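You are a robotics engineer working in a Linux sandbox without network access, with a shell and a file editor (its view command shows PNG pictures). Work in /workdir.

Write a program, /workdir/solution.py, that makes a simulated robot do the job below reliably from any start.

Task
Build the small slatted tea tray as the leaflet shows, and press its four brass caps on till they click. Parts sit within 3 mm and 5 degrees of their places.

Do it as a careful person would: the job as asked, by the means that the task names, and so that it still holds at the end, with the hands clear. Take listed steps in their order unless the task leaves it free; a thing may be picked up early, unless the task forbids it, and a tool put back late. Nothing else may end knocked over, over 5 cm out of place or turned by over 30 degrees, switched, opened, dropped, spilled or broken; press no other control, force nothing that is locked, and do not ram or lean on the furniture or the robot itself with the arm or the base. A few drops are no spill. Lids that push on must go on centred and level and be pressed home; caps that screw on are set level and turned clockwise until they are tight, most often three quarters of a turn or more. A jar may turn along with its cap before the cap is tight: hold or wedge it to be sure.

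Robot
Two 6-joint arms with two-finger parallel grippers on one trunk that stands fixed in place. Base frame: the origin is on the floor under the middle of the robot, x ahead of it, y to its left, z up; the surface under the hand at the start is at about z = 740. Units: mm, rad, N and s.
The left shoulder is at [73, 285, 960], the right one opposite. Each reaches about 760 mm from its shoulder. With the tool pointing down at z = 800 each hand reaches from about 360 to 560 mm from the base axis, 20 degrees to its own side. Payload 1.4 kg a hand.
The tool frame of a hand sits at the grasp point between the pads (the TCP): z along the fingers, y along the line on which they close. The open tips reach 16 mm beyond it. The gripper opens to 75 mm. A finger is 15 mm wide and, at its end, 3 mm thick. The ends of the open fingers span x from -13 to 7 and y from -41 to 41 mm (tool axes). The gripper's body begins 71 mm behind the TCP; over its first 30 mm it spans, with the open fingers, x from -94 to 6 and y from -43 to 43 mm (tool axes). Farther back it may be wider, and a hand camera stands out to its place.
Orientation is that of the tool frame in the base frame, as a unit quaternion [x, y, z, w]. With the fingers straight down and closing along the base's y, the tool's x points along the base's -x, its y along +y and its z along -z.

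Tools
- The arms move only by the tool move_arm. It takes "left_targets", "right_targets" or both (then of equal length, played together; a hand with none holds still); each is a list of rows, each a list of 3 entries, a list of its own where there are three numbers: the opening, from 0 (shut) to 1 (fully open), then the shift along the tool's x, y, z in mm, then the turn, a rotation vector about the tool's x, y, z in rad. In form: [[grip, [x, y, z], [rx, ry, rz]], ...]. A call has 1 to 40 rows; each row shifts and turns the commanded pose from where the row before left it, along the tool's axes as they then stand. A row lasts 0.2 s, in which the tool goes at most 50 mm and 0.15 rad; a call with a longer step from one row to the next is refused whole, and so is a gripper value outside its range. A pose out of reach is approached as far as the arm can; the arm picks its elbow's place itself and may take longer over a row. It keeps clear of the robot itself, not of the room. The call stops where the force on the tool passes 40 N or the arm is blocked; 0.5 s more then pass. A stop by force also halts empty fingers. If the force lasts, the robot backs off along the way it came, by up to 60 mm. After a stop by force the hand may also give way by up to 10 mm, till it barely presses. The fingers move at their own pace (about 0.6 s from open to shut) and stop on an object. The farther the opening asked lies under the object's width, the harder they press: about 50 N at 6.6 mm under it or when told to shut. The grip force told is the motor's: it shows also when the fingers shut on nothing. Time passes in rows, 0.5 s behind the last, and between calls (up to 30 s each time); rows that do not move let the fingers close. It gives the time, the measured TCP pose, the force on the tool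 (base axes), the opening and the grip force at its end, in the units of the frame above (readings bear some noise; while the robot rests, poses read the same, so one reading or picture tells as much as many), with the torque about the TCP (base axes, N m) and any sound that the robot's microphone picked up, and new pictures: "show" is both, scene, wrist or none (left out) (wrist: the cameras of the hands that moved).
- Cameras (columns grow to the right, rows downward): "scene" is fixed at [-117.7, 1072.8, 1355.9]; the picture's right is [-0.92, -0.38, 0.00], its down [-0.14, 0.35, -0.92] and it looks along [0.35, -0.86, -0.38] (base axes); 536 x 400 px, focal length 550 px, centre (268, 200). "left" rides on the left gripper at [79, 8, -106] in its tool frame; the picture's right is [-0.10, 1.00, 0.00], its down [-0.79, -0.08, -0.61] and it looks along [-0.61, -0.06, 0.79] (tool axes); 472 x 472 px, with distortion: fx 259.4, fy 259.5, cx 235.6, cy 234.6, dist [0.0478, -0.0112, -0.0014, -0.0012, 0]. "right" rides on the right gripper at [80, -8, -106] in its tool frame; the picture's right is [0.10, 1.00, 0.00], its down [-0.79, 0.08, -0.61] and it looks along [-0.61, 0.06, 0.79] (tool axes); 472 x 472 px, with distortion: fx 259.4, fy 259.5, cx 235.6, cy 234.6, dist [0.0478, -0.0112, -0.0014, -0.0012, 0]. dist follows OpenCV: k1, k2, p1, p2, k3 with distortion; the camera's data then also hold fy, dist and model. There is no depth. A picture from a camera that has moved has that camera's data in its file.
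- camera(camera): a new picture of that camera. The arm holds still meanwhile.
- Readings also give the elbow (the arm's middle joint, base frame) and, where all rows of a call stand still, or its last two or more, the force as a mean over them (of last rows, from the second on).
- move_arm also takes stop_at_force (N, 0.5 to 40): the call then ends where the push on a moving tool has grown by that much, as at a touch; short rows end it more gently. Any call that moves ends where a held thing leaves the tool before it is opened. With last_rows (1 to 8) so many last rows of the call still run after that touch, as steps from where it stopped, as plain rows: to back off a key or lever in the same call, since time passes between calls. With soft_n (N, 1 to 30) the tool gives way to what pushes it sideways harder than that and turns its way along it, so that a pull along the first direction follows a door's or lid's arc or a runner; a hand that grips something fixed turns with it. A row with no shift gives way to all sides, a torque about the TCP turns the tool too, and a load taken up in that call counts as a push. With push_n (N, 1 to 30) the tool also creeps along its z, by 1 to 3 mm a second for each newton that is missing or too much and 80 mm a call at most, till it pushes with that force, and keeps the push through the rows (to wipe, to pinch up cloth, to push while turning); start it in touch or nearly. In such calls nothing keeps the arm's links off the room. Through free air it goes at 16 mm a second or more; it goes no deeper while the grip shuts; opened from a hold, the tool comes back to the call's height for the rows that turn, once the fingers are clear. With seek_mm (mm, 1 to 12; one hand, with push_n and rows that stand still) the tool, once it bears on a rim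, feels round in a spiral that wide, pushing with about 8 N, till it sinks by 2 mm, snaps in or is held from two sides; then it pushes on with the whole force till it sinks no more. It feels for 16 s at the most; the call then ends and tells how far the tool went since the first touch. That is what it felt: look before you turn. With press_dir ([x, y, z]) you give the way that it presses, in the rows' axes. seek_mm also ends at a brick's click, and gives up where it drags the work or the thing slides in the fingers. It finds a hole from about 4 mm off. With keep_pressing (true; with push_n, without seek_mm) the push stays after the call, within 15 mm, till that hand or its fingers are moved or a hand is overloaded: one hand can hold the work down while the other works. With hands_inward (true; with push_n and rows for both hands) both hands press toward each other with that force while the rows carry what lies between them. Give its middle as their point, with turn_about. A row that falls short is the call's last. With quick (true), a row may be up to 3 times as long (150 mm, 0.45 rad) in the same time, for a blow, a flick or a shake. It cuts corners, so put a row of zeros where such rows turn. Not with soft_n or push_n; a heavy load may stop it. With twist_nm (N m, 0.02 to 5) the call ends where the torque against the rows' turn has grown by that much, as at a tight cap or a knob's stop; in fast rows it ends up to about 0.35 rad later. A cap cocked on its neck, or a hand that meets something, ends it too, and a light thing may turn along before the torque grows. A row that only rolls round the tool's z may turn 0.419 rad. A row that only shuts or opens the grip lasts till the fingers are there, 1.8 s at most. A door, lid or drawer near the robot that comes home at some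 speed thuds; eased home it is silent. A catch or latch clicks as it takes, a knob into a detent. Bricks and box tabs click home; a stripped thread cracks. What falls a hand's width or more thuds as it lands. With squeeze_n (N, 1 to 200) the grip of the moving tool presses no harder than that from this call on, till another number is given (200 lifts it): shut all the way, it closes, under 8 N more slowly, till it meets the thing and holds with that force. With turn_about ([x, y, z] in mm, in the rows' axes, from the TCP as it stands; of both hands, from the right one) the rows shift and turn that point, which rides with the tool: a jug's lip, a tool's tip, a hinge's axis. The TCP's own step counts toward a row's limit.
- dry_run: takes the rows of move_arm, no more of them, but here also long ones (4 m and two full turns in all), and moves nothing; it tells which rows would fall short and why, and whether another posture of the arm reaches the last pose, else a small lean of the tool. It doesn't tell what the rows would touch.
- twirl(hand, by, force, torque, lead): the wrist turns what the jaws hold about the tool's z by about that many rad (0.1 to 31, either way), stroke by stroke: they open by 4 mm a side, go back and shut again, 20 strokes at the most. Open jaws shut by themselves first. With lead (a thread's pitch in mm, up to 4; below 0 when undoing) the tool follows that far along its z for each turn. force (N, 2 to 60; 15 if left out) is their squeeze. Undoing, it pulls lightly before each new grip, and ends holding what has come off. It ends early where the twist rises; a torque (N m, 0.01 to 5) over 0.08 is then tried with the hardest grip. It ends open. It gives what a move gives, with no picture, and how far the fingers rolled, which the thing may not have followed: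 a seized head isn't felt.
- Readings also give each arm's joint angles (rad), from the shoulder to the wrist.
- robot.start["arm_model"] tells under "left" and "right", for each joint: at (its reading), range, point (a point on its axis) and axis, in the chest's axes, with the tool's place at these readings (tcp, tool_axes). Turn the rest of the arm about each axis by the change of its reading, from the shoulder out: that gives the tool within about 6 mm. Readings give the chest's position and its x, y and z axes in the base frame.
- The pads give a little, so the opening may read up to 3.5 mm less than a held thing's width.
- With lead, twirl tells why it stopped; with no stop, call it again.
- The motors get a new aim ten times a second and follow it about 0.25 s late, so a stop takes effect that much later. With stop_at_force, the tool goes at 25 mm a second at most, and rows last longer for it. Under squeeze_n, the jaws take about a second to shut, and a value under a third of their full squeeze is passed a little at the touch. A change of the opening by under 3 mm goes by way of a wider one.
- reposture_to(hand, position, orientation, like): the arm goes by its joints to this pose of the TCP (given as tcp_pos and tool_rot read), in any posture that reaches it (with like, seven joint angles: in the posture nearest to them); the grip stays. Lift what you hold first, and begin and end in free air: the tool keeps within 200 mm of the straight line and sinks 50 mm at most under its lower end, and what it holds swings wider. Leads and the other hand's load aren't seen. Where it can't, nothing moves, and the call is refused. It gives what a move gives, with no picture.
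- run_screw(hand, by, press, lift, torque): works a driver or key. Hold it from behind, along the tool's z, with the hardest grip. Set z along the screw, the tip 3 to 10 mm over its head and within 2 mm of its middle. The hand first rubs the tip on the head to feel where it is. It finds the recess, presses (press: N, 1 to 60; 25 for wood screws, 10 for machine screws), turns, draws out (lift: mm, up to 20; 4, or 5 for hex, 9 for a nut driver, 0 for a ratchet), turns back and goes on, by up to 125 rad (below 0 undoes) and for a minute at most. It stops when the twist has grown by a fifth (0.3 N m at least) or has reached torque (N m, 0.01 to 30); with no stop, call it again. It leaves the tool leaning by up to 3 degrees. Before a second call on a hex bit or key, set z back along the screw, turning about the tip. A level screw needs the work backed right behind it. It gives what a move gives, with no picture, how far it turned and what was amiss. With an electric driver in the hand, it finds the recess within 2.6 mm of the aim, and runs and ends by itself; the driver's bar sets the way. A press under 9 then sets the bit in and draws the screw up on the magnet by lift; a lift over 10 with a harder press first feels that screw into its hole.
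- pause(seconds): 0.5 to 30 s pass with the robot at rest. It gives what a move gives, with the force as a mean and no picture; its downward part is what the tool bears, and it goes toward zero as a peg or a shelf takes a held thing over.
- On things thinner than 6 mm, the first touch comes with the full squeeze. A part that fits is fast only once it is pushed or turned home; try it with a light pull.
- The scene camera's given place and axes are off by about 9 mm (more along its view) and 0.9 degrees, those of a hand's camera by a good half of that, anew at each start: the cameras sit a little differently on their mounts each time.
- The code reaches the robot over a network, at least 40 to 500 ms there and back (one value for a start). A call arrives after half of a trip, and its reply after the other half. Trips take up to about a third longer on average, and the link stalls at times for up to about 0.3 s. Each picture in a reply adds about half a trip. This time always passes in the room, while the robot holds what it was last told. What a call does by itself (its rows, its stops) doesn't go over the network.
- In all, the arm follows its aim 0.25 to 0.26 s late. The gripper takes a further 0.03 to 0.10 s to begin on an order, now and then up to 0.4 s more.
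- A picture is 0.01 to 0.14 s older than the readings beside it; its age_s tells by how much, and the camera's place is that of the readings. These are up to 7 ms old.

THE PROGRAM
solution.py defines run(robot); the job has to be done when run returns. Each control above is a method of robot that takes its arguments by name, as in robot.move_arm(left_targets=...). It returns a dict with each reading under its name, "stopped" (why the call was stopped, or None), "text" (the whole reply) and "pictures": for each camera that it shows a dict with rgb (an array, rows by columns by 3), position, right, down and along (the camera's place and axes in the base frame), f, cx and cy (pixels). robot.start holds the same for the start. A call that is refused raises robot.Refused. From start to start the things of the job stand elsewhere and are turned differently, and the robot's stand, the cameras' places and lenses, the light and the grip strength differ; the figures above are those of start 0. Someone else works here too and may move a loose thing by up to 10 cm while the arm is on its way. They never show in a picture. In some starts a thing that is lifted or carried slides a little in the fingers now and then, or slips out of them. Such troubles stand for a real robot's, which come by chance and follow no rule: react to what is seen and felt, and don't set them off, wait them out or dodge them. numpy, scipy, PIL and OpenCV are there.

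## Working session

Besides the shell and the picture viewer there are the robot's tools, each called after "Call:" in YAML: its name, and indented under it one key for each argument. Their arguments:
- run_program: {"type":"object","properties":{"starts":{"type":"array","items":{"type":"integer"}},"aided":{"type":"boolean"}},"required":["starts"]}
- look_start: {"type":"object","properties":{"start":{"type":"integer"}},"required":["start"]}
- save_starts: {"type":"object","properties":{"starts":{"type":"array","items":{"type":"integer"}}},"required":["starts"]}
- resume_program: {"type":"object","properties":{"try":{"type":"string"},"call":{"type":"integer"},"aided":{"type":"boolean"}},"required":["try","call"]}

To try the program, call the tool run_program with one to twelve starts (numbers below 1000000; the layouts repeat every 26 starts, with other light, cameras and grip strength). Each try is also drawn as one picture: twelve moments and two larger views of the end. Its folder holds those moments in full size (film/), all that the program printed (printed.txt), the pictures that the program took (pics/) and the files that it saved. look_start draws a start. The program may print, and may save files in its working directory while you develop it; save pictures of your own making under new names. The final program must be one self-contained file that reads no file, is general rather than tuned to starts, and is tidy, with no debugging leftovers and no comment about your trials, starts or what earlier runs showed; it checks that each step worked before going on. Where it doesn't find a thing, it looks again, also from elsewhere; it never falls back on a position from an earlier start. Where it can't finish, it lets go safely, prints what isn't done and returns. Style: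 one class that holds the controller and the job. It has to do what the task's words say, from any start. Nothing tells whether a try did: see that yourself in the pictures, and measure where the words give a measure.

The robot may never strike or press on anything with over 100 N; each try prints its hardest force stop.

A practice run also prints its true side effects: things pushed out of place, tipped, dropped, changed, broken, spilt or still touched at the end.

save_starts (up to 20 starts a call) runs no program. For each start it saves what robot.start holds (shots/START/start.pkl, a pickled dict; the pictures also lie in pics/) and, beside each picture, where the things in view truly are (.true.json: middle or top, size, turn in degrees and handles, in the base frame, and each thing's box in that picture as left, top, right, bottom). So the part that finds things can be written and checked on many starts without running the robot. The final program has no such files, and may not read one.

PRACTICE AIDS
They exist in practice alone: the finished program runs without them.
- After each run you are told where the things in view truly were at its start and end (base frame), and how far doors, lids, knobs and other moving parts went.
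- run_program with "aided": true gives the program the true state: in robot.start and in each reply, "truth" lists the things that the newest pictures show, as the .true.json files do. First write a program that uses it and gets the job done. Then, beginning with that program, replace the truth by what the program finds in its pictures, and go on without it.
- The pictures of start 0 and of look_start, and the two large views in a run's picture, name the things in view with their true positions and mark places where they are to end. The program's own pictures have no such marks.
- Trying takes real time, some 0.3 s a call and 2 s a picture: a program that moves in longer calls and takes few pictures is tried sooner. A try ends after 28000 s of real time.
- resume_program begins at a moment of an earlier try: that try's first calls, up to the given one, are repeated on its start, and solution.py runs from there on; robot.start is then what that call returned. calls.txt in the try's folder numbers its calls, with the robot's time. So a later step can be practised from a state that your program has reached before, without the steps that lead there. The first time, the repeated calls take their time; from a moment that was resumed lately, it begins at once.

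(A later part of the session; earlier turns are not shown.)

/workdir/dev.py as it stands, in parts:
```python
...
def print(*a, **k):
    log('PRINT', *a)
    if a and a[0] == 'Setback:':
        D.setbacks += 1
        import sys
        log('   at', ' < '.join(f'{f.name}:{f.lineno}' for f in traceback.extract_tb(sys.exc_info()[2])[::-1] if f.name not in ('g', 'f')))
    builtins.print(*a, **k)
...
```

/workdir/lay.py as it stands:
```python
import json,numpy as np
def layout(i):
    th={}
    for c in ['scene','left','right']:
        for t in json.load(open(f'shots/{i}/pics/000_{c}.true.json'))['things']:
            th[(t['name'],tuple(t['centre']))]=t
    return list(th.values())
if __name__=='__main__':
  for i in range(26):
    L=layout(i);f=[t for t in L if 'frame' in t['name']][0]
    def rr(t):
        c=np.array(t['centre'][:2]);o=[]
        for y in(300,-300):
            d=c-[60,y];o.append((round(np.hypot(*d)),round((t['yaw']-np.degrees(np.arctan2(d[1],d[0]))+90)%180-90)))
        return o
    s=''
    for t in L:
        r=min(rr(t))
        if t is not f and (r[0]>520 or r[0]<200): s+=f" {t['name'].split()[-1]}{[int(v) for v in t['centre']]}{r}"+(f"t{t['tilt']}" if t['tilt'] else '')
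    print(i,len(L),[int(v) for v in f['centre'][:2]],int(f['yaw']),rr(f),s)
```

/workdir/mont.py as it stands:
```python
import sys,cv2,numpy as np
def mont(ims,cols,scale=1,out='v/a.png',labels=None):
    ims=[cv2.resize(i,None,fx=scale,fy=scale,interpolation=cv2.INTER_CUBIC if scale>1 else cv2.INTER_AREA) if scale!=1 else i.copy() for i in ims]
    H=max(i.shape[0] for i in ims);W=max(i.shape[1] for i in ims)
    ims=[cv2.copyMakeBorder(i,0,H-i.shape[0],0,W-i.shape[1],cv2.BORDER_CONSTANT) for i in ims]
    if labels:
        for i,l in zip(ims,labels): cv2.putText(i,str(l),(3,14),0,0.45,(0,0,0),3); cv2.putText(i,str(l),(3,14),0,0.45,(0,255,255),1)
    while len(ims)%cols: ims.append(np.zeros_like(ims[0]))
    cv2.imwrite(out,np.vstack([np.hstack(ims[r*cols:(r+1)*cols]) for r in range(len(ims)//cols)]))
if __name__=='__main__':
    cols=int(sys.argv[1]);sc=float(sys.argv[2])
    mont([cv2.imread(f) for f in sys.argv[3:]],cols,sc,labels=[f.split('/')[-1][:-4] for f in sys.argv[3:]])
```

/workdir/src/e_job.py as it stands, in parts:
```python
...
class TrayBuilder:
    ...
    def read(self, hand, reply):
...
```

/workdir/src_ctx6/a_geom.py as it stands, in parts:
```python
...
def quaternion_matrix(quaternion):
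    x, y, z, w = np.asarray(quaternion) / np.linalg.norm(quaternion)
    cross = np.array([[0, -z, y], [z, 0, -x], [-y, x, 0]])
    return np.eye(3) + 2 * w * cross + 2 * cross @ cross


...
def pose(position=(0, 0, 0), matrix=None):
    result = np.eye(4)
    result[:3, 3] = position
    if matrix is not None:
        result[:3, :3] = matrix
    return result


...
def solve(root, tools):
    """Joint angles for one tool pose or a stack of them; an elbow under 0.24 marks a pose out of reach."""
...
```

View /workdir/v/a.png

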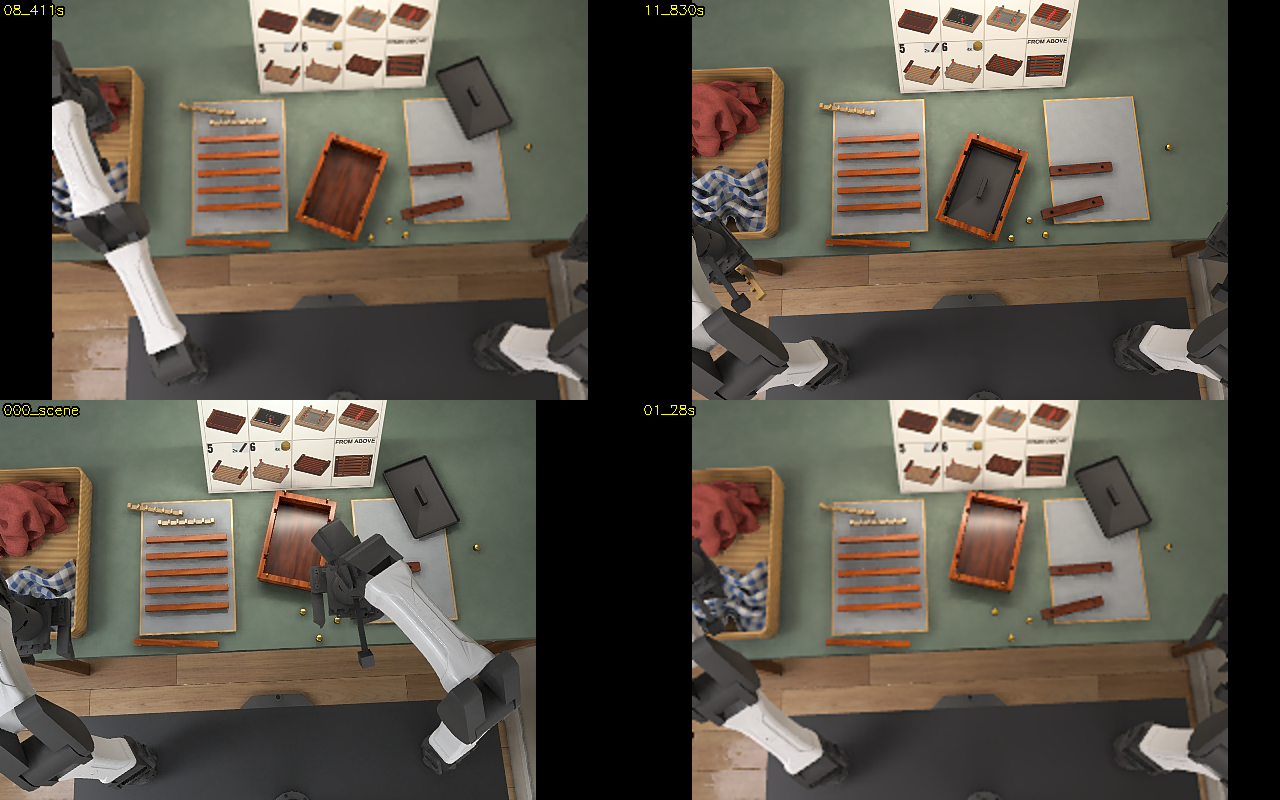

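```bash
cd /workdir; cat src/a_geom.py; sed -n 260,520p src/c_vision.py
```

```text
"""Builds the slatted tea tray: pan, bearers, slats, end rails and caps go into or onto the frame."""
from types import SimpleNamespace as Record

import cv2
import numpy as np

# ---------------------------------------------------------------- rigid motions (mm, rad)

X, Y, Z = np.eye(3)
DOWN = np.diag([-1.0, 1.0, -1.0])


def rotation(vector):
    return cv2.Rodrigues(np.asarray(vector, float))[0]


def quaternion_matrix(quaternion):
    x, y, z, w = np.asarray(quaternion) / np.linalg.norm(quaternion)
    cross = np.array([[0, -z, y], [z, 0, -x], [-y, x, 0]])
    return np.eye(3) + 2 * w * cross + 2 * cross @ cross


def rotation_vector(matrix):
    sine = np.array([matrix[2, 1] - matrix[1, 2], matrix[0, 2] - matrix[2, 0], matrix[1, 0] - matrix[0, 1]]) / 2
    size, cosine = np.linalg.norm(sine), (np.trace(matrix) - 1) / 2
    if size < 1e-4:
        return sine if cosine > 0 else cv2.Rodrigues(np.ascontiguousarray(matrix))[0].ravel()
    return sine * np.arctan2(size, cosine) / size


def pose(position=(0, 0, 0), matrix=None):
    result = np.eye(4)
    result[:3, 3] = position
    if matrix is not None:
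        result[:3, :3] = matrix
    return result


def flat_pose(x, y, z, yaw=0.0):
    return pose((x, y, z), rotation(Z * yaw))


def inverse(motion):
    return pose(-motion[:3, :3].T @ motion[:3, 3], motion[:3, :3].T)


def from_step(step):
    return pose(step[:3], rotation(step[3:]))


def to_step(motion):
    return np.r_[motion[:3, 3], rotation_vector(motion[:3, :3])]


def apply(motion, points):
    return np.asarray(points) @ motion[:3, :3].T + motion[:3, 3]


def raised(motion, height):
    return pose(Z * height) @ motion


def heading(motion):
    return np.arctan2(motion[1, 0], motion[0, 0])


def between(start, end, count):
    """Evenly spaced poses from one level pose to another."""
    turn = heading(inverse(start) @ end)
    return np.array([flat_pose(*(start[:3, 3] + share * (end[:3, 3] - start[:3, 3])), heading(start) + share * turn)
                     for share in np.linspace(0, 1, count)])


def unit(vectors):
    return vectors / np.maximum(np.linalg.norm(vectors, axis=-1, keepdims=True), 1e-9)


def tool_attitude(yaw, lean=0.0, side=0.0):
    """Fingers down with the camera behind them as seen along yaw; then leant forward and sideways."""
    return rotation(Z * yaw) @ DOWN @ rotation(X * side) @ rotation(-Y * lean)


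# ---------------------------------------------------------------- the arm

# Joints, counted alike on both arms: turret, shoulder, elbow, pitch, swing, roll.
SHOULDER_OUT, UPPER_ARM, WRIST_LINK = 20.0, 264.0, 73.9
FOREARM, FOREARM_BEND = np.hypot(245.0, 60.0), np.arctan2(245.0, 60.0) - np.pi / 2
WRIST_TO_TCP = np.array([44.0, 0.0, 166.3])
JOINT_LOW = np.array([-1.9, -1.5, 0.36, -1.53, -1.53, -2.06])
JOINT_HIGH = np.array([1.9, 2.06, 3.05, 1.53, 1.53, 2.06])


def arm_points(root, joints):
    """Elbow, pitch joint and wrist, and the tool's attitude."""
    turret, shoulder, elbow, pitch, swing, roll = joints
    out = np.array([np.cos(turret), np.sin(turret), 0.0])
    fore, hand = shoulder + elbow + FOREARM_BEND, shoulder + elbow + pitch
    first = root + out * (SHOULDER_OUT + UPPER_ARM * np.sin(shoulder)) + Z * UPPER_ARM * np.cos(shoulder)
    second = first + FOREARM * (out * np.sin(fore) + Z * np.cos(fore))
    third = second + WRIST_LINK * (out * np.sin(hand) + Z * np.cos(hand))
    attitude = (rotation(Z * turret) @ rotation(Y * (hand - np.pi)) @ rotation(X * swing)
                @ rotation(Z * roll) @ DOWN)
    return first, second, third, attitude


def forward(root, joints):
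    *_, wrist, attitude = arm_points(root, joints)
    return pose(wrist + attitude @ WRIST_TO_TCP, attitude)


def solve(root, tools):
    """Joint angles for one tool pose or a stack of them; an elbow under 0.24 marks a pose out of reach."""
    attitude = tools[..., :3, :3]
    wrist = tools[..., :3, 3] - attitude @ WRIST_TO_TCP - root
    turret = np.arctan2(wrist[..., 1], wrist[..., 0])
    c, s = np.cos(turret)[..., None], np.sin(turret)[..., None]
    turned = attitude @ DOWN
    first, third = c * turned[..., 0, :] + s * turned[..., 1, :], turned[..., 2, :]
    second = c * turned[..., 1, :] - s * turned[..., 0, :]
    hand = np.arctan2(first[..., 2], third[..., 2]) + np.pi
    swing = -np.arcsin(np.clip(second[..., 2], -1, 1))
    roll = np.arctan2(second[..., 0], second[..., 1])
    out = np.hypot(wrist[..., 0], wrist[..., 1]) - SHOULDER_OUT - WRIST_LINK * np.sin(hand)
    up = wrist[..., 2] - WRIST_LINK * np.cos(hand)
    cosine = (out ** 2 + up ** 2 - UPPER_ARM ** 2 - FOREARM ** 2) / (2 * UPPER_ARM * FOREARM)
    bend = np.arccos(np.clip(cosine, -1, 1)) - np.maximum(cosine - 1, 0)
    shoulder = np.arctan2(out, up) - np.arctan2(FOREARM * np.sin(bend), UPPER_ARM + FOREARM * np.cos(bend))
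    elbow = bend - FOREARM_BEND
    return np.stack([turret, shoulder, elbow, hand - shoulder - elbow, swing, roll], -1)


def joint_room(joints):
    """How far the joint nearest to a limit still is from it."""
    return np.minimum(joints - JOINT_LOW, JOINT_HIGH - joints).min(-1)


def reachable(joints):
    """The nearest joint angles within the limits; an arm that would have to be longer points the same way."""
    short = max(JOINT_LOW[2] + 0.04 - joints[2], 0)
    return np.clip(joints + short * np.array([0, -0.49, 1, -0.51, 0, 0]), JOINT_LOW + 0.04, JOINT_HIGH - 0.04)


def paced(corners, stride=40.0):
    """Rows of joint angles along a path through corners: eased in and out, no faster than the arm follows calmly."""
    corners = np.array(corners)
    tools = [forward(np.zeros(3), joints) for joints in corners]
    steps = np.array([to_step(inverse(a) @ b) for a, b in zip(tools, tools[1:])])
    effort = np.max([np.abs(np.diff(corners, axis=0))[:, :4].max(1) / 0.1, np.linalg.norm(steps[:, :3], axis=1) / stride,
                     np.linalg.norm(steps[:, 3:], axis=1) / 0.125], 0)
    marks = np.r_[0, np.cumsum(effort + 1e-6)]
    count = int(marks[-1] + 2.5)
    speeds = np.minimum(np.minimum(np.arange(count) + 1, count - np.arange(count)) / 2.5, 1)
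    reached = np.cumsum(speeds) / speeds.sum() * marks[-1]
    return list(np.stack([np.interp(reached, marks, angles) for angles in corners.T], 1))

def evidence(view, kind, place):
    """How much a view speaks for a thing lying so: its edges must be there, and a cap's hole must be dark."""
    shape = SHAPES[kind]
    edges = visible_edges(view, shape, place)
    if len(edges.weight) < 6:
        return 0.0
    offsets, clear = edge_offsets(view, edges, 1.5)
    total = (edges.weight / np.where(edges.outline, 1, 0.3)) @ (clear * np.exp(-2 * offsets ** 2) - 0.5)
    while kind in TURNED:
        kind, place = TURNED[kind][0], place @ TURNED[kind][1]
    facing = place[:3, 2] @ unit(place[:3, 3])
    if kind == 'cap' and facing > 0.3:
        rings = apply(place, [circle(0, 0, 0, radius) for radius in (2.0, 6.0)])
        hole, rim = np.log(sample(picture_layers(view, IMAGE), project(view.lens, rings))[..., 0] + 8)
        total += 12 * facing * (min(np.percentile(rim, 30) - np.median(hole), 1) - 0.35)
    return total


def doubt_of(shift, turn):
    """A covariance of steps from spreads in mm and in degrees."""
    return np.diag(np.r_[np.broadcast_to(shift, 3), np.radians(np.broadcast_to(turn, 3))] ** 2)


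def loose_doubt(kind):
    """How well the place of a loose part is known before a close look."""
    return doubt_of((5, 4, 3), (1.5, 2, min(520 / SIZES[kind][0], 12)))


def make_thing(kind, place):
    return Record(kind=kind, place=place, shape=SHAPES[kind], doubt=loose_doubt(kind), score=0.0, moves=0, sure=False)


def carry(motion):
    """The matrix that turns a small step in the inner axes of a motion into one in its outer axes."""
    matrix, (x, y, z) = motion[:3, :3], motion[:3, 3]
    return np.block([[matrix, np.array([[0, -z, y], [z, 0, -x], [-y, x, 0]]) @ matrix], [np.zeros((3, 3)), matrix]])


def carried(doubt, motion):
    matrix = carry(motion)
    return matrix @ doubt @ matrix.T


# ---------------------------------------------------------------- maps of the table

CELL = 2.0
COLOURS = ('red', 'green', 'tan', 'brass', 'pale', 'black')


def table_map(views, height, low, high):
    """The colour maps of several views, laid onto a level plane and averaged; near, steep views count most."""
    x, y = np.meshgrid(np.arange(low[0], high[0], CELL), np.arange(low[1], high[1], CELL))
    points = np.stack([x, y, np.full_like(x, height)], -1).astype(np.float32)
    sums = {colour: np.zeros(x.shape, np.float32) for colour in COLOURS}
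    total = np.zeros(x.shape, np.float32)
    for view in views:
        inside = apply(inverse(view.camera).astype(np.float32), points)
        pixels = project(view.lens, inside)
        weight = sample(view.free.astype(np.float32), pixels) * (np.abs(inside[..., :2]).max(-1) < 1.3 * inside[..., 2])
        distance = np.linalg.norm(inside, axis=-1)
        weight *= ((view.camera[2, 3] - height) / distance) ** 4 * (300 / distance) ** 2
        total += weight
        layers = colour_maps(balanced(view.rgb))
        for colour in COLOURS:
            sums[colour] += weight * sample(layers[colour], pixels)
    return Record(low=np.array(low, float), seen=total > 1e-3,
                  layers={colour: layer / np.maximum(total, 1e-3) for colour, layer in sums.items()})


def footprint(length, width, yaw, reach):
    """A turned rectangle as a kernel that reaches so many mm from its middle."""
    x, y = np.meshgrid(*[np.arange(-int(reach / CELL), int(reach / CELL) + 1) * CELL] * 2)
    along, across = x * np.cos(yaw) + y * np.sin(yaw), y * np.cos(yaw) - x * np.sin(yaw)
    return (ramp(length / 2 - np.abs(along), -CELL / 2, CELL / 2)
            * ramp(width / 2 - np.abs(across), -CELL / 2, CELL / 2)).astype(np.float32)


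def patch_kernel(length, width, border, yaw):
    """Rewards a layer inside a rectangle and punishes it round about."""
    reach = np.hypot(length, width) / 2 + border
    inner = footprint(length, width, yaw, reach)
    sides = footprint(length, width + 2 * border, yaw, reach) - footprint(length, width + border, yaw, reach)
    ends = footprint(length + 2 * border, width, yaw, reach) - footprint(length + border, width, yaw, reach)
    return inner / inner.sum() - 0.7 * sides / sides.sum() - 0.3 * ends / ends.sum()


def covered(ground, place, length, width):
    """The cells of a map under a rectangle."""
    mask = np.zeros(ground.seen.shape, np.uint8)
    corners = (apply(place, rectangle(length / 2, width / 2, 0))[:, :2] - ground.low) / CELL
    cv2.fillConvexPoly(mask, np.round(corners).astype(np.int32), 1)
    return mask > 0


def find_patches(ground, layer, length, width, border, count):
    """The places (x, y, yaw) where a layer best shows a rectangle of this size, the best first."""
    turns = 1 if length == width else 36 if 50 < width < 200 else 60
    best, best_yaw = np.full(layer.shape, -1, np.float32), np.zeros(layer.shape)
    for yaw in np.arange(turns) * np.pi / turns:
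        score = cv2.filter2D(layer.astype(np.float32), -1, patch_kernel(length, width, border, yaw), borderType=cv2.BORDER_CONSTANT)
        best_yaw[score > best] = yaw
        best = np.maximum(best, score)
    patches = []
    while len(patches) < count and best.max() > 0.2:
        index = np.unravel_index(best.argmax(), best.shape)
        x, y = ground.low + CELL * np.array(index[::-1])
        patches.append((x, y, best_yaw[index]))
        best[covered(ground, flat_pose(x, y, 0, best_yaw[index]), 1.7 * length + 6, 1.7 * width + 4)] = -1
    return patches


def disc(diameter):
    return cv2.getStructuringElement(cv2.MORPH_ELLIPSE, (int(diameter / CELL) | 1,) * 2)


def table_top(ground):
    green = cv2.morphologyEx((ground.layers['green'] > 0.6).astype(np.uint8), cv2.MORPH_OPEN, disc(14))
    return cv2.fillConvexPoly(np.zeros_like(green), cv2.convexHull(cv2.findNonZero(green)), 1) > 0


def lay_of_land(ground, known):
    """Adds to a map where the boards are, and how high the things that are no parts may rise.

    Such things, like the leaflet, are taken to lean back from the robot.
    """
    ground.boards = np.zeros_like(ground.table)
    boardlike = (0.6 - 0.6 * ground.layers['green'] + 0.4 * ground.layers['pale']) * ground.table
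    for x, y, yaw in find_patches(ground, boardlike, *BOARD[:2], 20, 2):
        ground.boards |= covered(ground, flat_pose(x, y, 0, yaw), *BOARD[:2])
    other = ground.table & ground.seen & (ground.layers['green'] < 0.5) & (cv2.dilate(ground.boards.astype(np.uint8), disc(20)) == 0)
    for thing in known:
        length, width, height = SIZES[thing.kind]
        other &= ~covered(ground, thing.place, length + height, width + height)
    ground.other = cv2.morphologyEx(other.astype(np.uint8), cv2.MORPH_OPEN, disc(70)) > 0
    ground.rise = np.minimum(np.cumsum(cv2.dilate(ground.other.astype(np.uint8), disc(24)), 1) * CELL * 2.2, 290)


def blocked_cells(ground, known):
    """Where nothing may be put down even when the known things are gone."""
    coloured = sum(ground.layers[colour] for colour in ('red', 'tan', 'brass')) > 0.5
    for thing in known:
        length, width, height = SIZES[thing.kind]
        coloured &= ~covered(ground, thing.place, length + height + 8, width + height + 8)
    return coloured | ground.other | (ground.rise > 0) | ~ground.table | ~ground.seen


def ends_shown(ground, part):
    """How clearly a red bar ends where it should (0 to 1); that tells a rail from a piece of a slat."""
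    ends = np.outer(SIZES[part.kind][0] / 2 + np.array([-16, -10, 10, 16]), X)
    return min(cells(ground, ground.layers['red'], apply(part.place, ends * sign)) @ (0.5, 0.5, -0.5, -0.5) for sign in (1, -1))


def best_views(views, kind, place):
    """The views that show a part, those first that show all of it from near and steeply."""
    length, _, height = SIZES[kind]
    line = apply(place, np.linspace((-length / 2, 0, height / 2), (length / 2, 0, height / 2), 9))

    def merit(view):
        inside = apply(inverse(view.camera), line)
        shown = sample(view.free.astype(np.float32), project(view.lens, inside)[None])[0] > 0.5
        shown &= (inside[:, 2] > 40) & (np.abs(inside[:, :2]).max(1) < 1.3 * inside[:, 2])
        return shown.mean() ** 2 * (1 + shown[::8].sum()) * (view.camera[2, 3] - place[2, 3]) / (inside[4] @ inside[4])

    return sorted([view for view in views if merit(view) > 0], key=merit, reverse=True)


def overlap(first, second):
    """Whether much of one part's middle line lies within the other, so that they cannot both be there."""
    def share(one, other):
        line = np.outer(np.linspace(-0.5, 0.5, 11) * SIZES[one.kind][0], X)
        inside = np.abs(apply(inverse(other.place) @ one.place, line)[:, :2]) < np.array(SIZES[other.kind][:2]) / 2 + 3
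        return inside.all(1).mean()

    return max(share(first, second), share(second, first)) > 0.3


def cells(ground, layer, points):
    """A layer's values under some points."""
    index = np.round((points[..., :2] - ground.low) / CELL).astype(int)
    return layer[np.clip(index[..., 1], 0, layer.shape[0] - 1), np.clip(index[..., 0], 0, layer.shape[1] - 1)]


# ---------------------------------------------------------------- calibration

# The errors of one hand: six joint offsets, a step from the camera's given place to its true one, and a shift
# and a tilt of the arm's root. Offsets in the wrist are taken to turn the tool at rest without shifting it.
HAND_SPREAD = np.r_[0.008, 0.008, 0.008, 0.05, 0.03, 0.05, 4, 4, 6, np.radians([0.6] * 3), 2.5, 2.5, 2, 0.007, 0.005]
WRIST_SHIFT = np.array([[-240.0, 0, 0], [0, 166.0, -44.0], [44.0, 0, 0]])
UNKNOWNS = len(HAND_SPREAD)
MODEL_DOUBT = doubt_of(0.8, 0.2)


def true_root(hand, errors):
    return pose(hand.root + errors[12:15] - WRIST_SHIFT @ errors[3:6], rotation((*errors[15:17], 0)))


def tool_pose(hand, joints, errors=None):
    errors = hand.errors if errors is None else errors
    return true_root(hand, errors) @ forward(np.zeros(3), joints + errors[:6])


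def joints_for(hand, tools):
    return solve(np.zeros(3), inverse(true_root(hand, hand.errors)) @ tools) - hand.errors[:6]


def mount_pose(hand, errors=None):
    return hand.given_mount @ from_step((hand.errors if errors is None else errors)[6:12])


def camera_pose(hand, joints, errors=None):
    return tool_pose(hand, joints, errors) @ mount_pose(hand, errors)


def slopes(function, values):
    """A function's value and its derivatives."""
    value = function(values)
    return value, np.stack([(function(values + 1e-5 * step) - value) / 1e-5 for step in np.eye(len(values))], 1)


def weigh(knowledge, doubt):
    """What is left of a fit's knowledge when a further doubt is added."""
    return knowledge @ np.linalg.inv(np.eye(6) + doubt @ knowledge)


def expected_place(sighting, unknowns):
    """Where the camera should see the tool or the frame, given its hand's errors and the frame's x, y, z, yaw."""
    if sighting.stay is None:
        return inverse(mount_pose(sighting.hand, unknowns))
    return inverse(camera_pose(sighting.hand, sighting.joints, unknowns)) @ flat_pose(*unknowns[UNKNOWNS:])


def unknowns_of(sighting):
    """Which of all unknowns (each hand's errors, the table's height, x, y, yaw of each stay) a sighting tells of."""
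    own = np.arange(UNKNOWNS) + UNKNOWNS * sighting.hand.number
    if sighting.stay is None:
        return own
    first = 2 * UNKNOWNS + 1 + 3 * sighting.stay
    return np.r_[own, first, first + 1, 2 * UNKNOWNS, first + 2]


def adjust(sightings, values, middle, spread):
    """Fits all unknowns to sightings of the fingers and of the frame; gives them and their covariance."""
    for round_ in range(3):
        normal, pull = np.diag(spread ** -2.0), (middle - values) / spread ** 2
        for sighting in sightings:
            index, back = unknowns_of(sighting), inverse(sighting.place)
            off, matrix = slopes(lambda unknowns: to_step(back @ expected_place(sighting, unknowns)), values[index])
            sighting.misfit = off @ sighting.knowledge @ off
            weighted = matrix.T @ sighting.knowledge / (1 + (sighting.misfit / 30 if round_ else 0))
            normal[np.ix_(index, index)] += weighted @ matrix
            pull[index] -= weighted @ off
        values = values + np.linalg.solve(normal, pull)
    return values, np.linalg.inv(normal)
```

```bash
cd /workdir; cat src/b_shapes.py; cat off.py; cat mock.py; cat allmock.sh
```

```text
# ---------------------------------------------------------------- shapes

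# A shape is a table of short pieces of edge and some boxes that hide what lies behind them. A piece holds
# its bevel's axis (0:3), its direction (3:6), its outward direction (6:9), half the angle through which the
# surface turns there (9), the bevel's radius (10) and its length (11).
ROUND = np.pi / 2


def edge(start, end, outward, spread=np.pi / 4, bevel=0.6, spacing=5.0):
    start, end, outward = np.asarray(start, float), np.asarray(end, float), unit(np.asarray(outward, float))
    length = np.linalg.norm(end - start)
    count = max(1, int(length / spacing))
    points = start + np.outer((np.arange(count) + 0.5) / count, end - start)
    if spread < ROUND:
        points -= outward * bevel / np.cos(spread)
    rest = np.r_[(end - start) / length, outward, spread, bevel, length / count]
    return np.c_[points, np.tile(rest, (count, 1))]


def face(corners, normal, **style):
    """The edges round a flat face; its corners run counter-clockwise about the normal, those of a hole clockwise."""
    corners = np.asarray(corners, float)
    return np.vstack([edge(a, b, normal + unit(np.cross(b - a, normal)), **style)
                      for a, b in zip(corners, np.roll(corners, -1, 0))])


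def prism(corners, depth, **style):
    """The edges of the solid that lies behind a face by the vector depth."""
    corners, normal = np.asarray(corners, float), -unit(np.asarray(depth, float))
    pieces = [face(corners, normal, **style), face(corners[::-1] + depth, -normal, **style)]
    sides = unit(np.cross(np.roll(corners, -1, 0) - corners, normal))
    for corner, before, after in zip(corners, np.roll(sides, 1, 0), sides):
        turn = np.arctan2(np.cross(before, after) @ normal, before @ after)
        if turn > 0.1:
            pieces.append(edge(corner, corner + depth, before + after, turn / 2, **style))
    return np.vstack(pieces)


def rectangle(half_x, half_y, z):
    return np.array([[half_x, half_y, z], [-half_x, half_y, z], [-half_x, -half_y, z], [half_x, -half_y, z]])


def circle(x, y, z, radius, count=12):
    angles = np.arange(count) * 2 * np.pi / count
    return [x, y, z] + radius / np.cos(np.pi / count) * np.c_[np.cos(angles), np.sin(angles), 0 * angles]


def rounded_rectangle(half_x, half_y, z, radius):
    angles = np.linspace(0, np.pi / 2, 4) + np.arange(4)[:, None] * np.pi / 2
    arcs = radius * np.stack([np.cos(angles), np.sin(angles), 0 * angles], -1)
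    return (rectangle(half_x - radius, half_y - radius, z)[:, None] + arcs).reshape(-1, 3)


def shank(x, y, low, high, radius):
    return np.vstack([edge((x, y, low), (x, y, high), way, ROUND, radius, 2.5) for way in (X + 0.1 * Y, -X - 0.1 * Y)])


def lathe(profile, count=16):
    """The rings of a solid turned about z; its profile (radius, height) runs counter-clockwise round the material."""
    profile = np.asarray(profile, float)
    normals = unit(np.diff(profile, axis=0)[:, ::-1] * (1, -1))
    pieces = []
    for (radius, z), before, after in zip(profile[1:], normals, normals[1:]):
        corners, (out, up) = circle(0, 0, z, radius, count), unit(before + after)
        pieces += [edge(a, b, unit((a + b) * (1, 1, 0)) * out + Z * up, np.arccos(before @ after) / 2, 0.1)
                   for a, b in zip(corners, np.roll(corners, -1, 0))]
    return np.vstack(pieces)


def box(x, y, z):
    return np.sort(np.array([x, y, z], float), 1).T


def box_corners(bounds):
    return np.array(np.meshgrid(*bounds.T)).reshape(3, -1).T


def make_shape(colour, pieces, boxes, axis=0 * Z, vivid=0.9):
    """A shape may be round about an axis; vivid is how much of its colour a picture shows along its outline."""
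    return Record(colour=colour, pieces=np.vstack(pieces), boxes=np.reshape(boxes, (-1, 2, 3)), axis=axis, vivid=vivid)


def moved(shape, motion):
    """A shape after a motion that turns by right angles only."""
    pieces, matrix = shape.pieces.copy(), motion[:3, :3]
    pieces[:, :9] = np.c_[apply(motion, pieces[:, :3]), pieces[:, 3:6] @ matrix.T, pieces[:, 6:9] @ matrix.T]
    return make_shape(shape.colour, [pieces], np.sort(apply(motion, shape.boxes), 1), matrix @ shape.axis, shape.vivid)


SIGNS = [(1, 1), (-1, 1), (-1, -1), (1, -1)]
RIM_HEIGHT, PIN_HEIGHT, PIN_X, PIN_Y, POCKET_X, SLAT_PITCH = 46.0, 66.0, 107.0, 52.0, 60.0, 21.0


def frame_shape():
    side = [(100, 64), (65.5, 64), (65.5, 70), (54.5, 70), (54.5, 64), (-54.5, 64), (-54.5, 70), (-65.5, 70),
            (-65.5, 64), (-100, 64)]
    opening = np.c_[np.r_[side, -np.array(side)], np.full(20, RIM_HEIGHT)]
    pieces = [face(outline, normal, bevel=0.35, spacing=7.0) for outline, normal in (
        (rectangle(114, 76, RIM_HEIGHT), Z), (rectangle(114, 76, 24)[::-1], -Z), (rectangle(112, 73.8, 5.5)[::-1], -Z))]
    pieces.append(face(opening[::-1], Z, bevel=0.35))
    boxes = [box((-111.5, 111.5), (-73.5, 73.5), (6.5, 24))]
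    for sign in (1, -1):
        boxes += [box((100 * sign, 114 * sign), (-76, 76), (24, RIM_HEIGHT)),
                  box((-114, 114), (70 * sign, 76 * sign), (24, RIM_HEIGHT))]
        boxes += [box(span, (64 * sign, 70 * sign), (24, RIM_HEIGHT)) for span in ((-100, -66), (-54, 54), (66, 100))]
    for a, b in SIGNS:
        pieces += [edge((114 * a, 76 * b, 24), (114 * a, 76 * b, RIM_HEIGHT), (a, b, 0), bevel=2.5, spacing=7.0),
                   shank(PIN_X * a, PIN_Y * b, RIM_HEIGHT + 2, PIN_HEIGHT - 1.2, 2.9),
                   face(circle(PIN_X * a, PIN_Y * b, PIN_HEIGHT, 2.9, 6), Z, bevel=1.3)]
        boxes.append(box((PIN_X * a - 2.3, PIN_X * a + 2.3), (PIN_Y * b - 2.3, PIN_Y * b + 2.3), (24, PIN_HEIGHT - 1)))
    return make_shape('red', pieces, boxes, vivid=0.75)


def finger_shape(width):
    front = [(5.94, 2.68, 13.57), (6.17, 7.46, -14.1), (6.1, 23.0, -51.4)]
    back = [(5.01, 0.19, 14.3), (-8.42, -0.19, 11.41), (-60.0, 2.65, -47.8)]
    pieces = []
    for sign in (1, -1):
        outer, inner = [(np.array(line) + Y * width / 2) * (1, sign, 1) for line in (front, back)]
        pieces += [edge(a, b, Y * sign, ROUND, 0.0, 3.0) for a, b in zip(outer, outer[1:])]
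        pieces.append(edge(inner[0], outer[0], Z + X, ROUND, 0.0, 1.2))
        if width > 30:
            pieces += [edge(a, b, -Y * sign, ROUND, 0.0, 4.0) for a, b in zip(inner, inner[1:])]
    return make_shape('black', pieces, [])


def pan_shape():
    rim = rounded_rectangle(98.5, 62.5, 14.5, 8)
    boxes = [box((-25, 25), (-6, 6), (0, 23)), box((-96, 96), (-60, 60), (0.5, 6))]
    for sign in (1, -1):
        boxes += [box((-93, 93), (59 * sign, 62 * sign), (0.5, 14)), box((95 * sign, 98 * sign), (-57, 57), (0.5, 14))]
    return make_shape('black', [face(rim, Z, spacing=8.0), face(rim[::-1] - 14.5 * Z, -Z, spacing=8.0),
                                prism(rectangle(24.8, 5.8, 23), -Z * 18, spacing=3.0)], boxes)


def bearer_shape():
    profile, boxes = [(-69.5, 0), (69.5, 0)], [box((-69.5, 69.5), (-5, 5), (0, 9))]
    notches = (2.5 - np.arange(6)) * SLAT_PITCH
    for high, low in zip(np.r_[69.5, notches - 7.5], np.r_[notches + 7.5, -69.5]):
        profile += [(high, 9), (high, 16.5), (high - 1.5, 18), (low + 1.5, 18), (low, 16.5), (low, 9)]
        boxes.append(box((low + 0.3, high - 0.3), (-5, 5), (0, 17.3)))
    corners = np.insert(np.array(profile[:2] + profile[3:-1]), 1, -5, axis=1)
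    return make_shape('tan', [prism(corners, Y * 10, bevel=0.2, spacing=2.0)], boxes)


def rail_shape():
    holes = [face(circle(x, 0, 12, 3.45, 10)[::-1], Z, bevel=0.2) for x in (PIN_Y, -PIN_Y)]
    return make_shape('red', [prism(rectangle(76, 12, 12), -Z * 12, bevel=0.75, spacing=4.0)] + holes,
                      [box((-76, 76), (-12, 12), (0, 12))])


def slat_shape():
    return make_shape('red', [prism(rectangle(99, 7, 14), -Z * 14, bevel=0.8, spacing=4.0)],
                      [box((-99, 99), (-7, 7), (0, 14))])


def cap_shape():
    profile = [(3.75, 5), (3.75, 0), (6.9, 0), (8, 1.1), (8, 10.2), (6.2, 12.6), (3.5, 13.55), (0, 14)]
    return make_shape('brass', [lathe(profile), shank(0, 0, 1.1, 10.2, 8.0)], [box((-5.5, 5.5), (-5.5, 5.5), (0.5, 12.5))],
                      Z, 0.55)


SHAPES = {'frame': frame_shape(), 'pan': pan_shape(), 'bearer': bearer_shape(), 'slat': slat_shape(),
          'rail': rail_shape(), 'cap': cap_shape()}
SIZES = {'frame': (228, 152, 46), 'pan': (197, 125, 23), 'bearer': (139, 10, 18), 'slat': (198, 14, 14),
         'rail': (152, 24, 12), 'cap': (16, 16, 14),
         'fallen bearer': (139, 18, 10), 'fallen cap': (14, 16, 16), 'upturned cap': (16, 16, 14)}
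BOARD = (330, 230, 8)

# A part that lies the wrong way counts as a kind of its own. A quarter turn makes it the next kind, which is given
# here with its pose in the axes of the former.
TURNED = {'fallen bearer': ('bearer', pose((0, -9, 5), rotation(-X * ROUND))),
          'fallen cap': ('cap', pose((-7, 0, 8), rotation(Y * ROUND))),
          'upturned cap': ('fallen cap', pose((-8, 0, 7), rotation(Y * ROUND)))}
for lie, (righted, quarter_turn) in TURNED.items():
    SHAPES[lie] = moved(SHAPES[righted], quarter_turn)
# offline helpers: exec this, then job,V=reload('011_start2')
import glob,pickle,time,sys
for f in sorted(glob.glob('src/[a-e]_*.py')): exec(open(f).read())
from mont import mont
from lay import layout
np.set_printoptions(precision=2,suppress=True,linewidth=190)
def blank(hands):
    j=TrayBuilder.__new__(TrayBuilder);j.random=np.random.default_rng(0);j.hands=hands;j.seats=make_seats();j.parts=[];j.misses=[];j.troubles=0;j.lane=None;j.heights=None
    for h in hands: h.held=None
    return j
def reload(run,last=9999):
    d=pickle.load(open(f'runs/{run}/views.pkl','rb'));j=blank(d['hands']);V={}
    for r in d["views"][:last]:
        v=Record(hand=j.hands[r.hand],lens=r.lens,rgb=cv2.imdecode(r.png,1),layers={},joints=r.joints,width=r.width,n=r.n,truth=r.truth,call=r.call);j.orient(v);V[r.n]=v
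    j.fits=d['fits'];j.d=d
    return j,V
def truepose(t): return flat_pose(*t['centre'],np.radians(t['yaw']))@pose((0,0,-t['size'][2]/2))
def trueframe(s): return make_thing("frame",truepose([t for t in layout(s%26) if 'frame' in t['name']][0]))
def landpic(g):
    im=np.stack([g.boards*120+g.table*60,g.layers['green']*120+g.layers['tan']*255,np.minimum(g.rise,200)+g.layers['red']*200+g.other*50],-1)
    return np.ascontiguousarray(np.clip(im,0,255).astype(np.uint8).transpose(1,0,2)[::-1,::-1])
def overlay(v,items,S=2,gain=1):
    im=cv2.resize((255*np.clip(balanced(v.rgb)[...,::-1]/255,0,1)**(1/gain)).astype(np.uint8),None,fx=S,fy=S,interpolation=cv2.INTER_CUBIC)
    for it in items:
        e=visible_edges(v,*it)
        for u,o in zip(e.pixels,e.outline): cv2.circle(im,tuple(((u+.5)*S*16-8).astype(int)),12,(0,255,0) if o else (255,255,0),-1,cv2.LINE_AA,4)
    return im
def rectify(v,T,o,ex,ey,w,h,s=6,grid=5,gain=1):
    gx,gy=np.meshgrid((np.arange(int(w*s))+.5)/s,(np.arange(int(h*s))+.5)/s)
    P=np.array(o,float)+gx[...,None]*np.array(ex)+gy[...,None]*np.array(ey)
    u=project(v.lens,apply(T,P)).astype(np.float32)
    im=cv2.remap(balanced(v.rgb)[...,::-1].copy(),u[...,0],u[...,1],cv2.INTER_CUBIC)
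    im=(255*np.clip(im/255.,0,1)**(1/gain)).astype(np.uint8)
    if grid:
        for x in np.arange(0,w,grid):
            for y in np.arange(0,h,grid): cv2.circle(im,(int(x*s),int(y*s)),1,(0,255,0),-1)
    return im
exec(open('off.py').read());exec(open('world.py').read())
from scipy.spatial.transform import Rotation as Rot
import traceback
FRICTION=FRICTION*0;STIFFNESS=STIFFNESS*1e3
LENS=Record(fx=259.4,fy=259.5,cx=235.6,cy=234.6,dist=np.array([0.0478,-0.0112,-0.0014,-0.0012,0]))
def mount(n):
    s=1-2*n;r=unit(np.array([-.1*s,1,0]));a=unit(np.array([-.61,-.06*s,.79]));r=unit(r-a*(r@a));return pose((79.5,8*s,-106),np.array([r,np.cross(a,r),a]).T)
def surface(g,p): return TABLE+8*cells(g,g.boards,p)
class Fake:
    class Refused(Exception): pass
    def __init__(s,i):
        w=trueworld(i);s.g=w.ground;s.t=0;s.ev=[];s.calls=0
        s.frame=make_thing('frame',w.frame.place);s.parts=[]
        for p in w.parts:
            k=p.kind
            if k=='cap' and p.tilt>45: k='upturned cap' if p.tilt>135 else 'fallen cap'
            s.parts.append(make_thing(k,p.place))
        s.seats=make_seats()
        s.T={'left':pose((274,-13,973),DOWN),'right':pose((280,-277,971),DOWN)};s.w={'left':75.,'right':75.};s.held={'left':None,'right':None};s.heard=''
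        s.start=s.reply();s.start['chest position']=[0,0,959.9];s.worst=(99,'');s.H=None
    def reply(s):
        r=dict(text=s.heard,stopped=None,time_s=s.t,pictures={});s.heard=''
        for n,h in enumerate(s.T):
            r[h+'_tcp_pos']=s.T[h][:3,3].copy();r[h+'_tool_rot']=Rot.from_matrix(s.T[h][:3,:3]).as_quat();r[h+'_gripper_width']=s.w[h]
            c=s.T[h]@mount(n);r['pictures'][h]=dict(position=c[:3,3],right=c[:3,0],down=c[:3,1],along=c[:3,2])
        return r
    def all(s): return [s.frame]+s.parts
    def move_arm(s,show=None,**k):
        (key,rows),=k.items();h=key.split('_')[0];s.calls+=1;s.t+=.7+.2*len(rows);root=np.array([60,300 if h=='left' else -300,959.9])
        for g,d,r in rows:
            s.T[h]=T=s.T[h]@pose(d,rotation(r));o=g*75
            if joint_room(solve(root,T))<-.012: s.ev.append('LIMIT')
            if s.held[h] is None:
                if o<1 and s.w[h]>1:
                    pad=apply(T,PAD)
                    for t in s.all():
                        q=apply(inverse(t.place),pad);L=np.array(SIZES[t.kind])
                        if (abs(q[:2])<L[:2]/2+3).all() and -2<q[2]<L[2]+6:
                            hold=inverse(T)@t.place;ax=abs(hold[1,:2]).argmax()
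                            s.w[h]={'frame':(14,12),'pan':(50,12),'fallen bearer':(6,18)}.get(t.kind,(16,L[1]))[ax]-1.5
                            s.held[h]=t;t.hold=hold if t is s.frame else squared(hold,t.kind);s.H=None;break
                if s.held[h] is None: s.w[h]=o
            elif o>s.w[h]:
                t=s.held[h];s.held[h]=None;s.w[h]=o;s.H=None;s.settle(t)
            t=s.held[h]
            if t is not None:
                t.place=T@t.hold
                if t.kind=='cap' and s.seat_of(t) and not getattr(t,'snapped',0): s.heard='heard: snap';t.snapped=1
            if s.H is None: s.H=relief(s.g,[x for x in s.all() if x is not t])
            tips,rest=hand_points(s.w[h]);c=clearance(s.H,s.H.fine,T,rest)
            if c<s.worst[0]: s.worst=(round(float(c)),s.what)
            if t is not None and t is not s.frame and 'cap' not in t.kind:
                c=clearance(s.H,s.H.fine,t.place,outline_of(t.kind))
                if c<-5 and np.linalg.norm((t.place-s.frame.place)[:2,3])>125 and 'SCRAPE'+s.what not in s.ev: s.ev.append('SCRAPE'+s.what)
        return s.reply()
    def seat_of(s,t):
        for seat in s.seats:
            if seat.kind==t.kind and np.linalg.norm((s.frame.place@seat.place-t.place)[:3,3])<3.5: return seat
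    def settle(s,t):
        seat=s.seat_of(t)
        if seat:
            seat.filled=True;s.parts=[p for p in s.parts if p is not t];s.frame.shape=tray_shape(s.seats);return
        if t is not s.frame:
            if t.kind in TURNED and t.place[2,2]<.7: t.kind,q=TURNED[t.kind];t.shape=SHAPES[t.kind];t.place=t.place@q
            if t.place[2,2]<.9: s.ev.append('TILT')
        t.place=levelled(t.place);z=surface(s.g,t.place[:3,3])
        if abs(z-t.place[2,3])>5: s.ev.append(f'DROP{t.place[2,3]-z:.0f}')
        t.place[2,3]=z
        if t is s.frame and (covered(s.g,t.place,228,152)&s.g.boards).sum()>20: s.ev.append('ONBOARD')
class Mock(TrayBuilder):
    def view(s,hand):
        v=Record(hand=hand,lens=LENS,joints=hand.joints,width=hand.width,camera=camera_pose(hand,hand.joints));v.free=gripper_mask(LENS,(472,472),mount_pose(hand),v.width,3);return v
    def calibrate(s):
        for h in s.hands: h.trim*=0
        for h in s.hands: s.park(h)
        s.frame=make_thing('frame',s.robot.frame.place)
    def look_round(s):
        for h in sorted(s.hands,key=lambda h:h.parked): s.survey(h)
        s.frame.place=s.robot.frame.place
    def take_stock(s,v):
        s.ground=s.robot.g;s.ground.blocked=~s.ground.table;s.parts=[make_thing(plain_kind(p.kind),p.place) for p in s.robot.parts];s.update_heights()
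    def identify(s,part):
        n=len(list(s.close_views(apply(part.place,Z*7),93,4)))
        t=min(s.robot.parts,key=lambda t:np.linalg.norm((t.place-part.place)[:3,3]));part.kind,part.shape,part.place,part.sure=t.kind,t.shape,t.place,True
        if n<4: s.robot.ev.append('NOVIEW')
    def observe(s,view,thing,doubt,others,needed,margin=0):
        R=s.robot;mid=lambda t:apply(t.place,Z*SIZES[t.kind][2]/2)
        C=[t for t in R.all()+[make_thing(x.kind,R.frame.place@x.place) for x in R.seats if x.filled] if plain_kind(t.kind)==plain_kind(thing.kind)]
        t=min(C,key=lambda t:np.linalg.norm(mid(t)-mid(thing)));good=np.linalg.norm(mid(t)-mid(thing))<12
        e=visible_edges(view,thing.shape,inverse(view.camera)@thing.place,[(inverse(thing.place)@o.place,o.shape.boxes) for o in others]);n=e.weight@e.outline
        if n<(0 if 'cap' in thing.kind else 30 if thing is s.frame else 15): R.ev.append(f'BLIND:{thing.kind}{n:.0f}@{view.hand.tool[2,3]-TABLE:.0f}')
        if good and t.kind==thing.kind and len(GRIPS[t.kind].turns)<3: thing.place=min(t.place@GRIPS[t.kind].turns,key=lambda p:abs(p-thing.place)[:3,:3].sum())
        return Record(good=good,merit=float(good),seen=n)
    def shows(s,view,seat): return any(x.filled and np.allclose(x.place,seat.place) for x in s.robot.seats)
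    def pick(s,plan):
        A=plan.tool[:3,:3];side=abs(np.degrees(np.arcsin(A[2,1])));s.robot.what=plan.part.kind[0]+plan.hand.name[0].upper()+(f'{plan.costs.min():.0f}' if plan.costs.min()>5 else '')+('' if plan.direct else '>')+('T' if plan.part.kind in TURNED else '')+(f's{side:.0f}' if side>20 else '')
        s.robot.ev.append(s.robot.what);return super().pick(plan)
    def drag(s,plan):
        s.robot.what='drag';s.robot.ev.append(f'DRAG{plan.hand.name[0].upper()}{plan.goal[:2,3].astype(int).tolist()}{np.degrees(heading(inverse(s.frame.place)@plan.goal)):.0f}'.replace(' ',''));super().drag(plan)
if __name__=='__main__':
  for i in map(int,sys.argv[1:]) if len(sys.argv)>1 else range(26):
    t0=time.time();R=Fake(i);R.what='';j=Mock(R);out=[];print=lambda *a:out.append(' '.join(map(str,a)))
    try: j.build()
    except Exception: out.append(traceback.format_exc()[-500:])
    del print;print(i,f'{R.t:.0f}s {R.calls}c {time.time()-t0:.0f}cpu',R.worst,*R.ev,'|',*[o for o in out if 'built' not in o][:3],flush=True)
cd /workdir; export OMP_NUM_THREADS=1 OPENBLAS_NUM_THREADS=1
python3 mock.py $(seq 0 2 25) > m_a.txt 2>&1 & python3 mock.py $(seq 1 2 25) > m_b.txt 2>&1; wait; cat m_a.txt m_b.txt | sort -n | cut -c1-420
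```

```bash
cd /workdir; grep -h "STOP\|thud\|left the" runs/0[12]*/log.txt -H | cut -c1-260; sed -n '/^\[164 /,/^\[172 /p;/^\[191 648s\] GRASP/,/^\[206 /p;/^\[225 765s\] GRASP/,$p' runs/026_start4/log.txt | cut -c1-200; python3 - <<'E'
exec(open('off.py').read())
T=pose((588.7,372,967.2),quaternion_matrix([-0.055, 0.974, 0.022, 0.219]))
print(solve(np.array([60,300,959.9]),T))
for s in range(26):
    out=[]
    for t in layout(s):
        if 'centre' in t and any(k in t['name'] for k in ('slat','bearer','rail','cap','pan')) and 'board' not in t['name'] and t['centre'][0]<235: out.append(f"{t['name'].split()[-1]}({t['centre'][0]:.0f},{t['centre'][1]:.0f},{t['yaw']:.0f})")
    if out: print(s,*out)
E
```

```text
runs/019_start12/log.txt:[276 574s] STOP move_arm stopped in row 2 (left hand): it sank and bears again, or is held from two sides; the commanded pose is now the measured one
runs/019_start5/log.txt:[289 599s] STOP move_arm stopped in row 2 (left hand): it sank and bears again, or is held from two sides; the commanded pose is now the measured one
runs/019_start8/log.txt:[277 670s] STOP move_arm stopped in row 2 (left hand): it sank and bears again, or is held from two sides; the commanded pose is now the measured one
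runs/023_start5/log.txt:[121 284s] STOP move_arm stopped in row 2 (right hand): the held thing left the tool; the commanded pose is now the measured one
runs/023_start5/log.txt:RuntimeError: the right arm stopped: stopped in row 2 (right hand): the held thing left the tool; the commanded pose is now the measured one
runs/024_start6/log.txt:[111 282s] STOP move_arm stopped in row 4 (left hand): the arm was blocked (hand on something outside); the commanded pose is now the measured one
runs/024_start8/log.txt:[107 309s] TEXT heard: thud
runs/024_start8/log.txt:[184 481s] STOP move_arm stopped in row 4 (right hand): the arm was blocked; the commanded pose is now the measured one
runs/026_start12/log.txt:[119 374s] STOP move_arm stopped in row 9 (left hand): the held thing left the tool; the commanded pose is now the measured one
runs/026_start12/log.txt:[121 378s] PRINT Setback: the left arm stopped: stopped in row 9 (left hand): the held thing left the tool; the commanded pose is now the measured one
runs/026_start4/log.txt:[121 411s] STOP move_arm stopped in row 8 (left hand): the force on the tool passed its limit at 40 N (the readings are from after the stop); the commanded pose is now the measured one
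runs/026_start4/log.txt:[123 415s] STOP reposture_to stopped (left hand): the force on the tool passed its limit at 40 N (the readings are from after the stop); the commanded pose is now the measured one
[164 551s]   v97 frame frame mer 0.98 sup 0.97 col 0.82 n 69 moved [-0.6 -1.   1. ] [-0.2  0.1 -0.2] sd [0.3 0.1 0.1] | err [ 2.4 -1.1  1.8] 
[164 551s]   v97 shows pan mer 0.93 sup 0.89 col 0.99 n 21 moved [ 0.4  0.  -0.5] [-0.   0.1 -0. ] sd [0.5 0.2 0.4] | err [ 4.1 -1.9  1.3] 
[164 551s]   shows pan [0.  0.  7.5] True
[164 551s] MARK pan [0.  0.  7.5] True
[164 551s]   inserted True
[164 551s] GRASP bearer left cost 0.7 direct True at [625.8 219.7 747.6] tool [ 0.   1.4 18.8] lean 0.0 side -8.0
[166 562s]   v98 loose bearer mer 0.79 sup 0.68 col 0.94 n 101 moved [30.3 -4.5  0.6] [-1.5 -1.3 -0.5] sd [0.3 0.1 0.5] | err [ 7.  -0.2  0.2] 
[171 573s]   v99 loose bearer mer 0.57 sup 0.42 col 0.77 n 152 moved [ 1.3  5.7 -6. ] [-0.9 -1.2  0.9] sd [0.1 0.2 0.2] | err [ 9.3  1.1 -2. ] BAD
[171 573s] PRINT Setback: the bearer is not where it was
[171 573s]    at observe_loose:1425 < grasp:1582 < pick:1600 < fetch:1816 < fill_seats:1841 < build:1855
[172 575s] LOOK ROUND
[191 648s] GRASP bearer left cost 0.8 direct True at [618.8 248.8 742.8] tool [ 0.   1.4 18.8] lean 0.0 side -8.0
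[193 668s]   v118 loose bearer mer 0.83 sup 0.75 col 1.00 n 117 moved [ 3.   2.1 -3.8] [-7.3 -1.9 -0.1] sd [0.1 0.1 0.6] | err [ 0.6  1.5 -5. ] 
[198 679s]   v119 loose bearer mer 0.71 sup 0.56 col 0.99 n 162 moved [ 0.1 -0.6  0.5] [-3.  -0.5 -0.1] sd [0.1 0.  0.4] | err [ 0.7  1.5 -4.5] 
[205 692s] PRINT Setback: the fingers closed to 17.4 mm on the bearer
[205 692s]    at grasp:1592 < pick:1600 < fetch:1816 < fill_seats:1841 < build:1855
[206 694s] LOOK ROUND
[225 765s] GRASP bearer left cost 1.1 direct True at [614.6 248.7 742. ] tool [22.9  1.5 19.5] lean -12.0 side 8.0
[227 789s]   v138 loose bearer mer 0.83 sup 0.75 col 1.00 n 127 moved [-6.5  5.3 -6.3] [ 0.1 -0.5 -0. ] sd [0.6 0.1 1. ] | err [-0.5 -8.  -8.2] 
[230 795s]   v139 loose bearer mer 0.80 sup 0.70 col 1.00 n 145 moved [-1.4  0.1  0.4] [-1.1 -0.4  0.1] sd [0.4 0.1 0.5] | err [-0.7 -9.4 -7.8] 
[234 806s]   closed 14.0 hold [-0.9  2.4 -9.1] [-0.2 -1.  -0.9]
[235 808s]   v140 held bearer mer 0.75 sup 0.63 col 0.94 n 117 moved [1.4 1.4 0.8] [ 1.7 -0.9  1.4] sd [0.4 0.1 0.5] | err [-0.7 -9.5 -4.3] 
[235 808s]   picked False tips 11.5
[235 808s] PUT DOWN bearer
[236 814s]   v141 held bearer mer 0.77 sup 0.65 col 0.97 n 115 moved [-0.1 -0.3 -0.4] [-0.1 -0.3  0. ] sd [0.3 0.1 0.3] | err [10.4 -4.7 -5.6] 
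[241 824s]   v142 loose bearer mer 0.61 sup 0.43 col 0.89 n 134 moved [ -8.4 -11.6   2.8] [-3.  -0.9  0.3] sd [1.7 0.1 1.8] | err [ 16.4  -1.1 -50.2] BAD
[241 824s] PRINT Setback: the bearer is not where it was
[241 824s]    at observe_loose:1425 < put_down:1632 < fetch:1822 < fill_seats:1841 < build:1855
[243 830s] PRINT Not done. Still to be set in: bearer, bearer, slat, slat, slat, slat, slat, slat, rail, rail, cap, cap, cap, cap
[243 830s] MEM 672 cpu 127
[243 830s] PRINT filled p-------------- 830.2 243 {'pan': 1}
[ 0.13  0.95  0.51  1.25  0.01 -0.02]
0 slat(234,-84,88) cap(225,-425,-180)
5 slat(215,220,-90) rail(227,-370,179) cap(211,-143,-108)
6 slat(228,292,-89)
7 slat(166,300,-90) cap(201,-117,-79)
10 slat(223,178,84) rail(229,-275,-97)
12 slat(209,249,93) rail(208,-498,61) cap(212,-190,-162)
25 cap(228,-568,-149)
```

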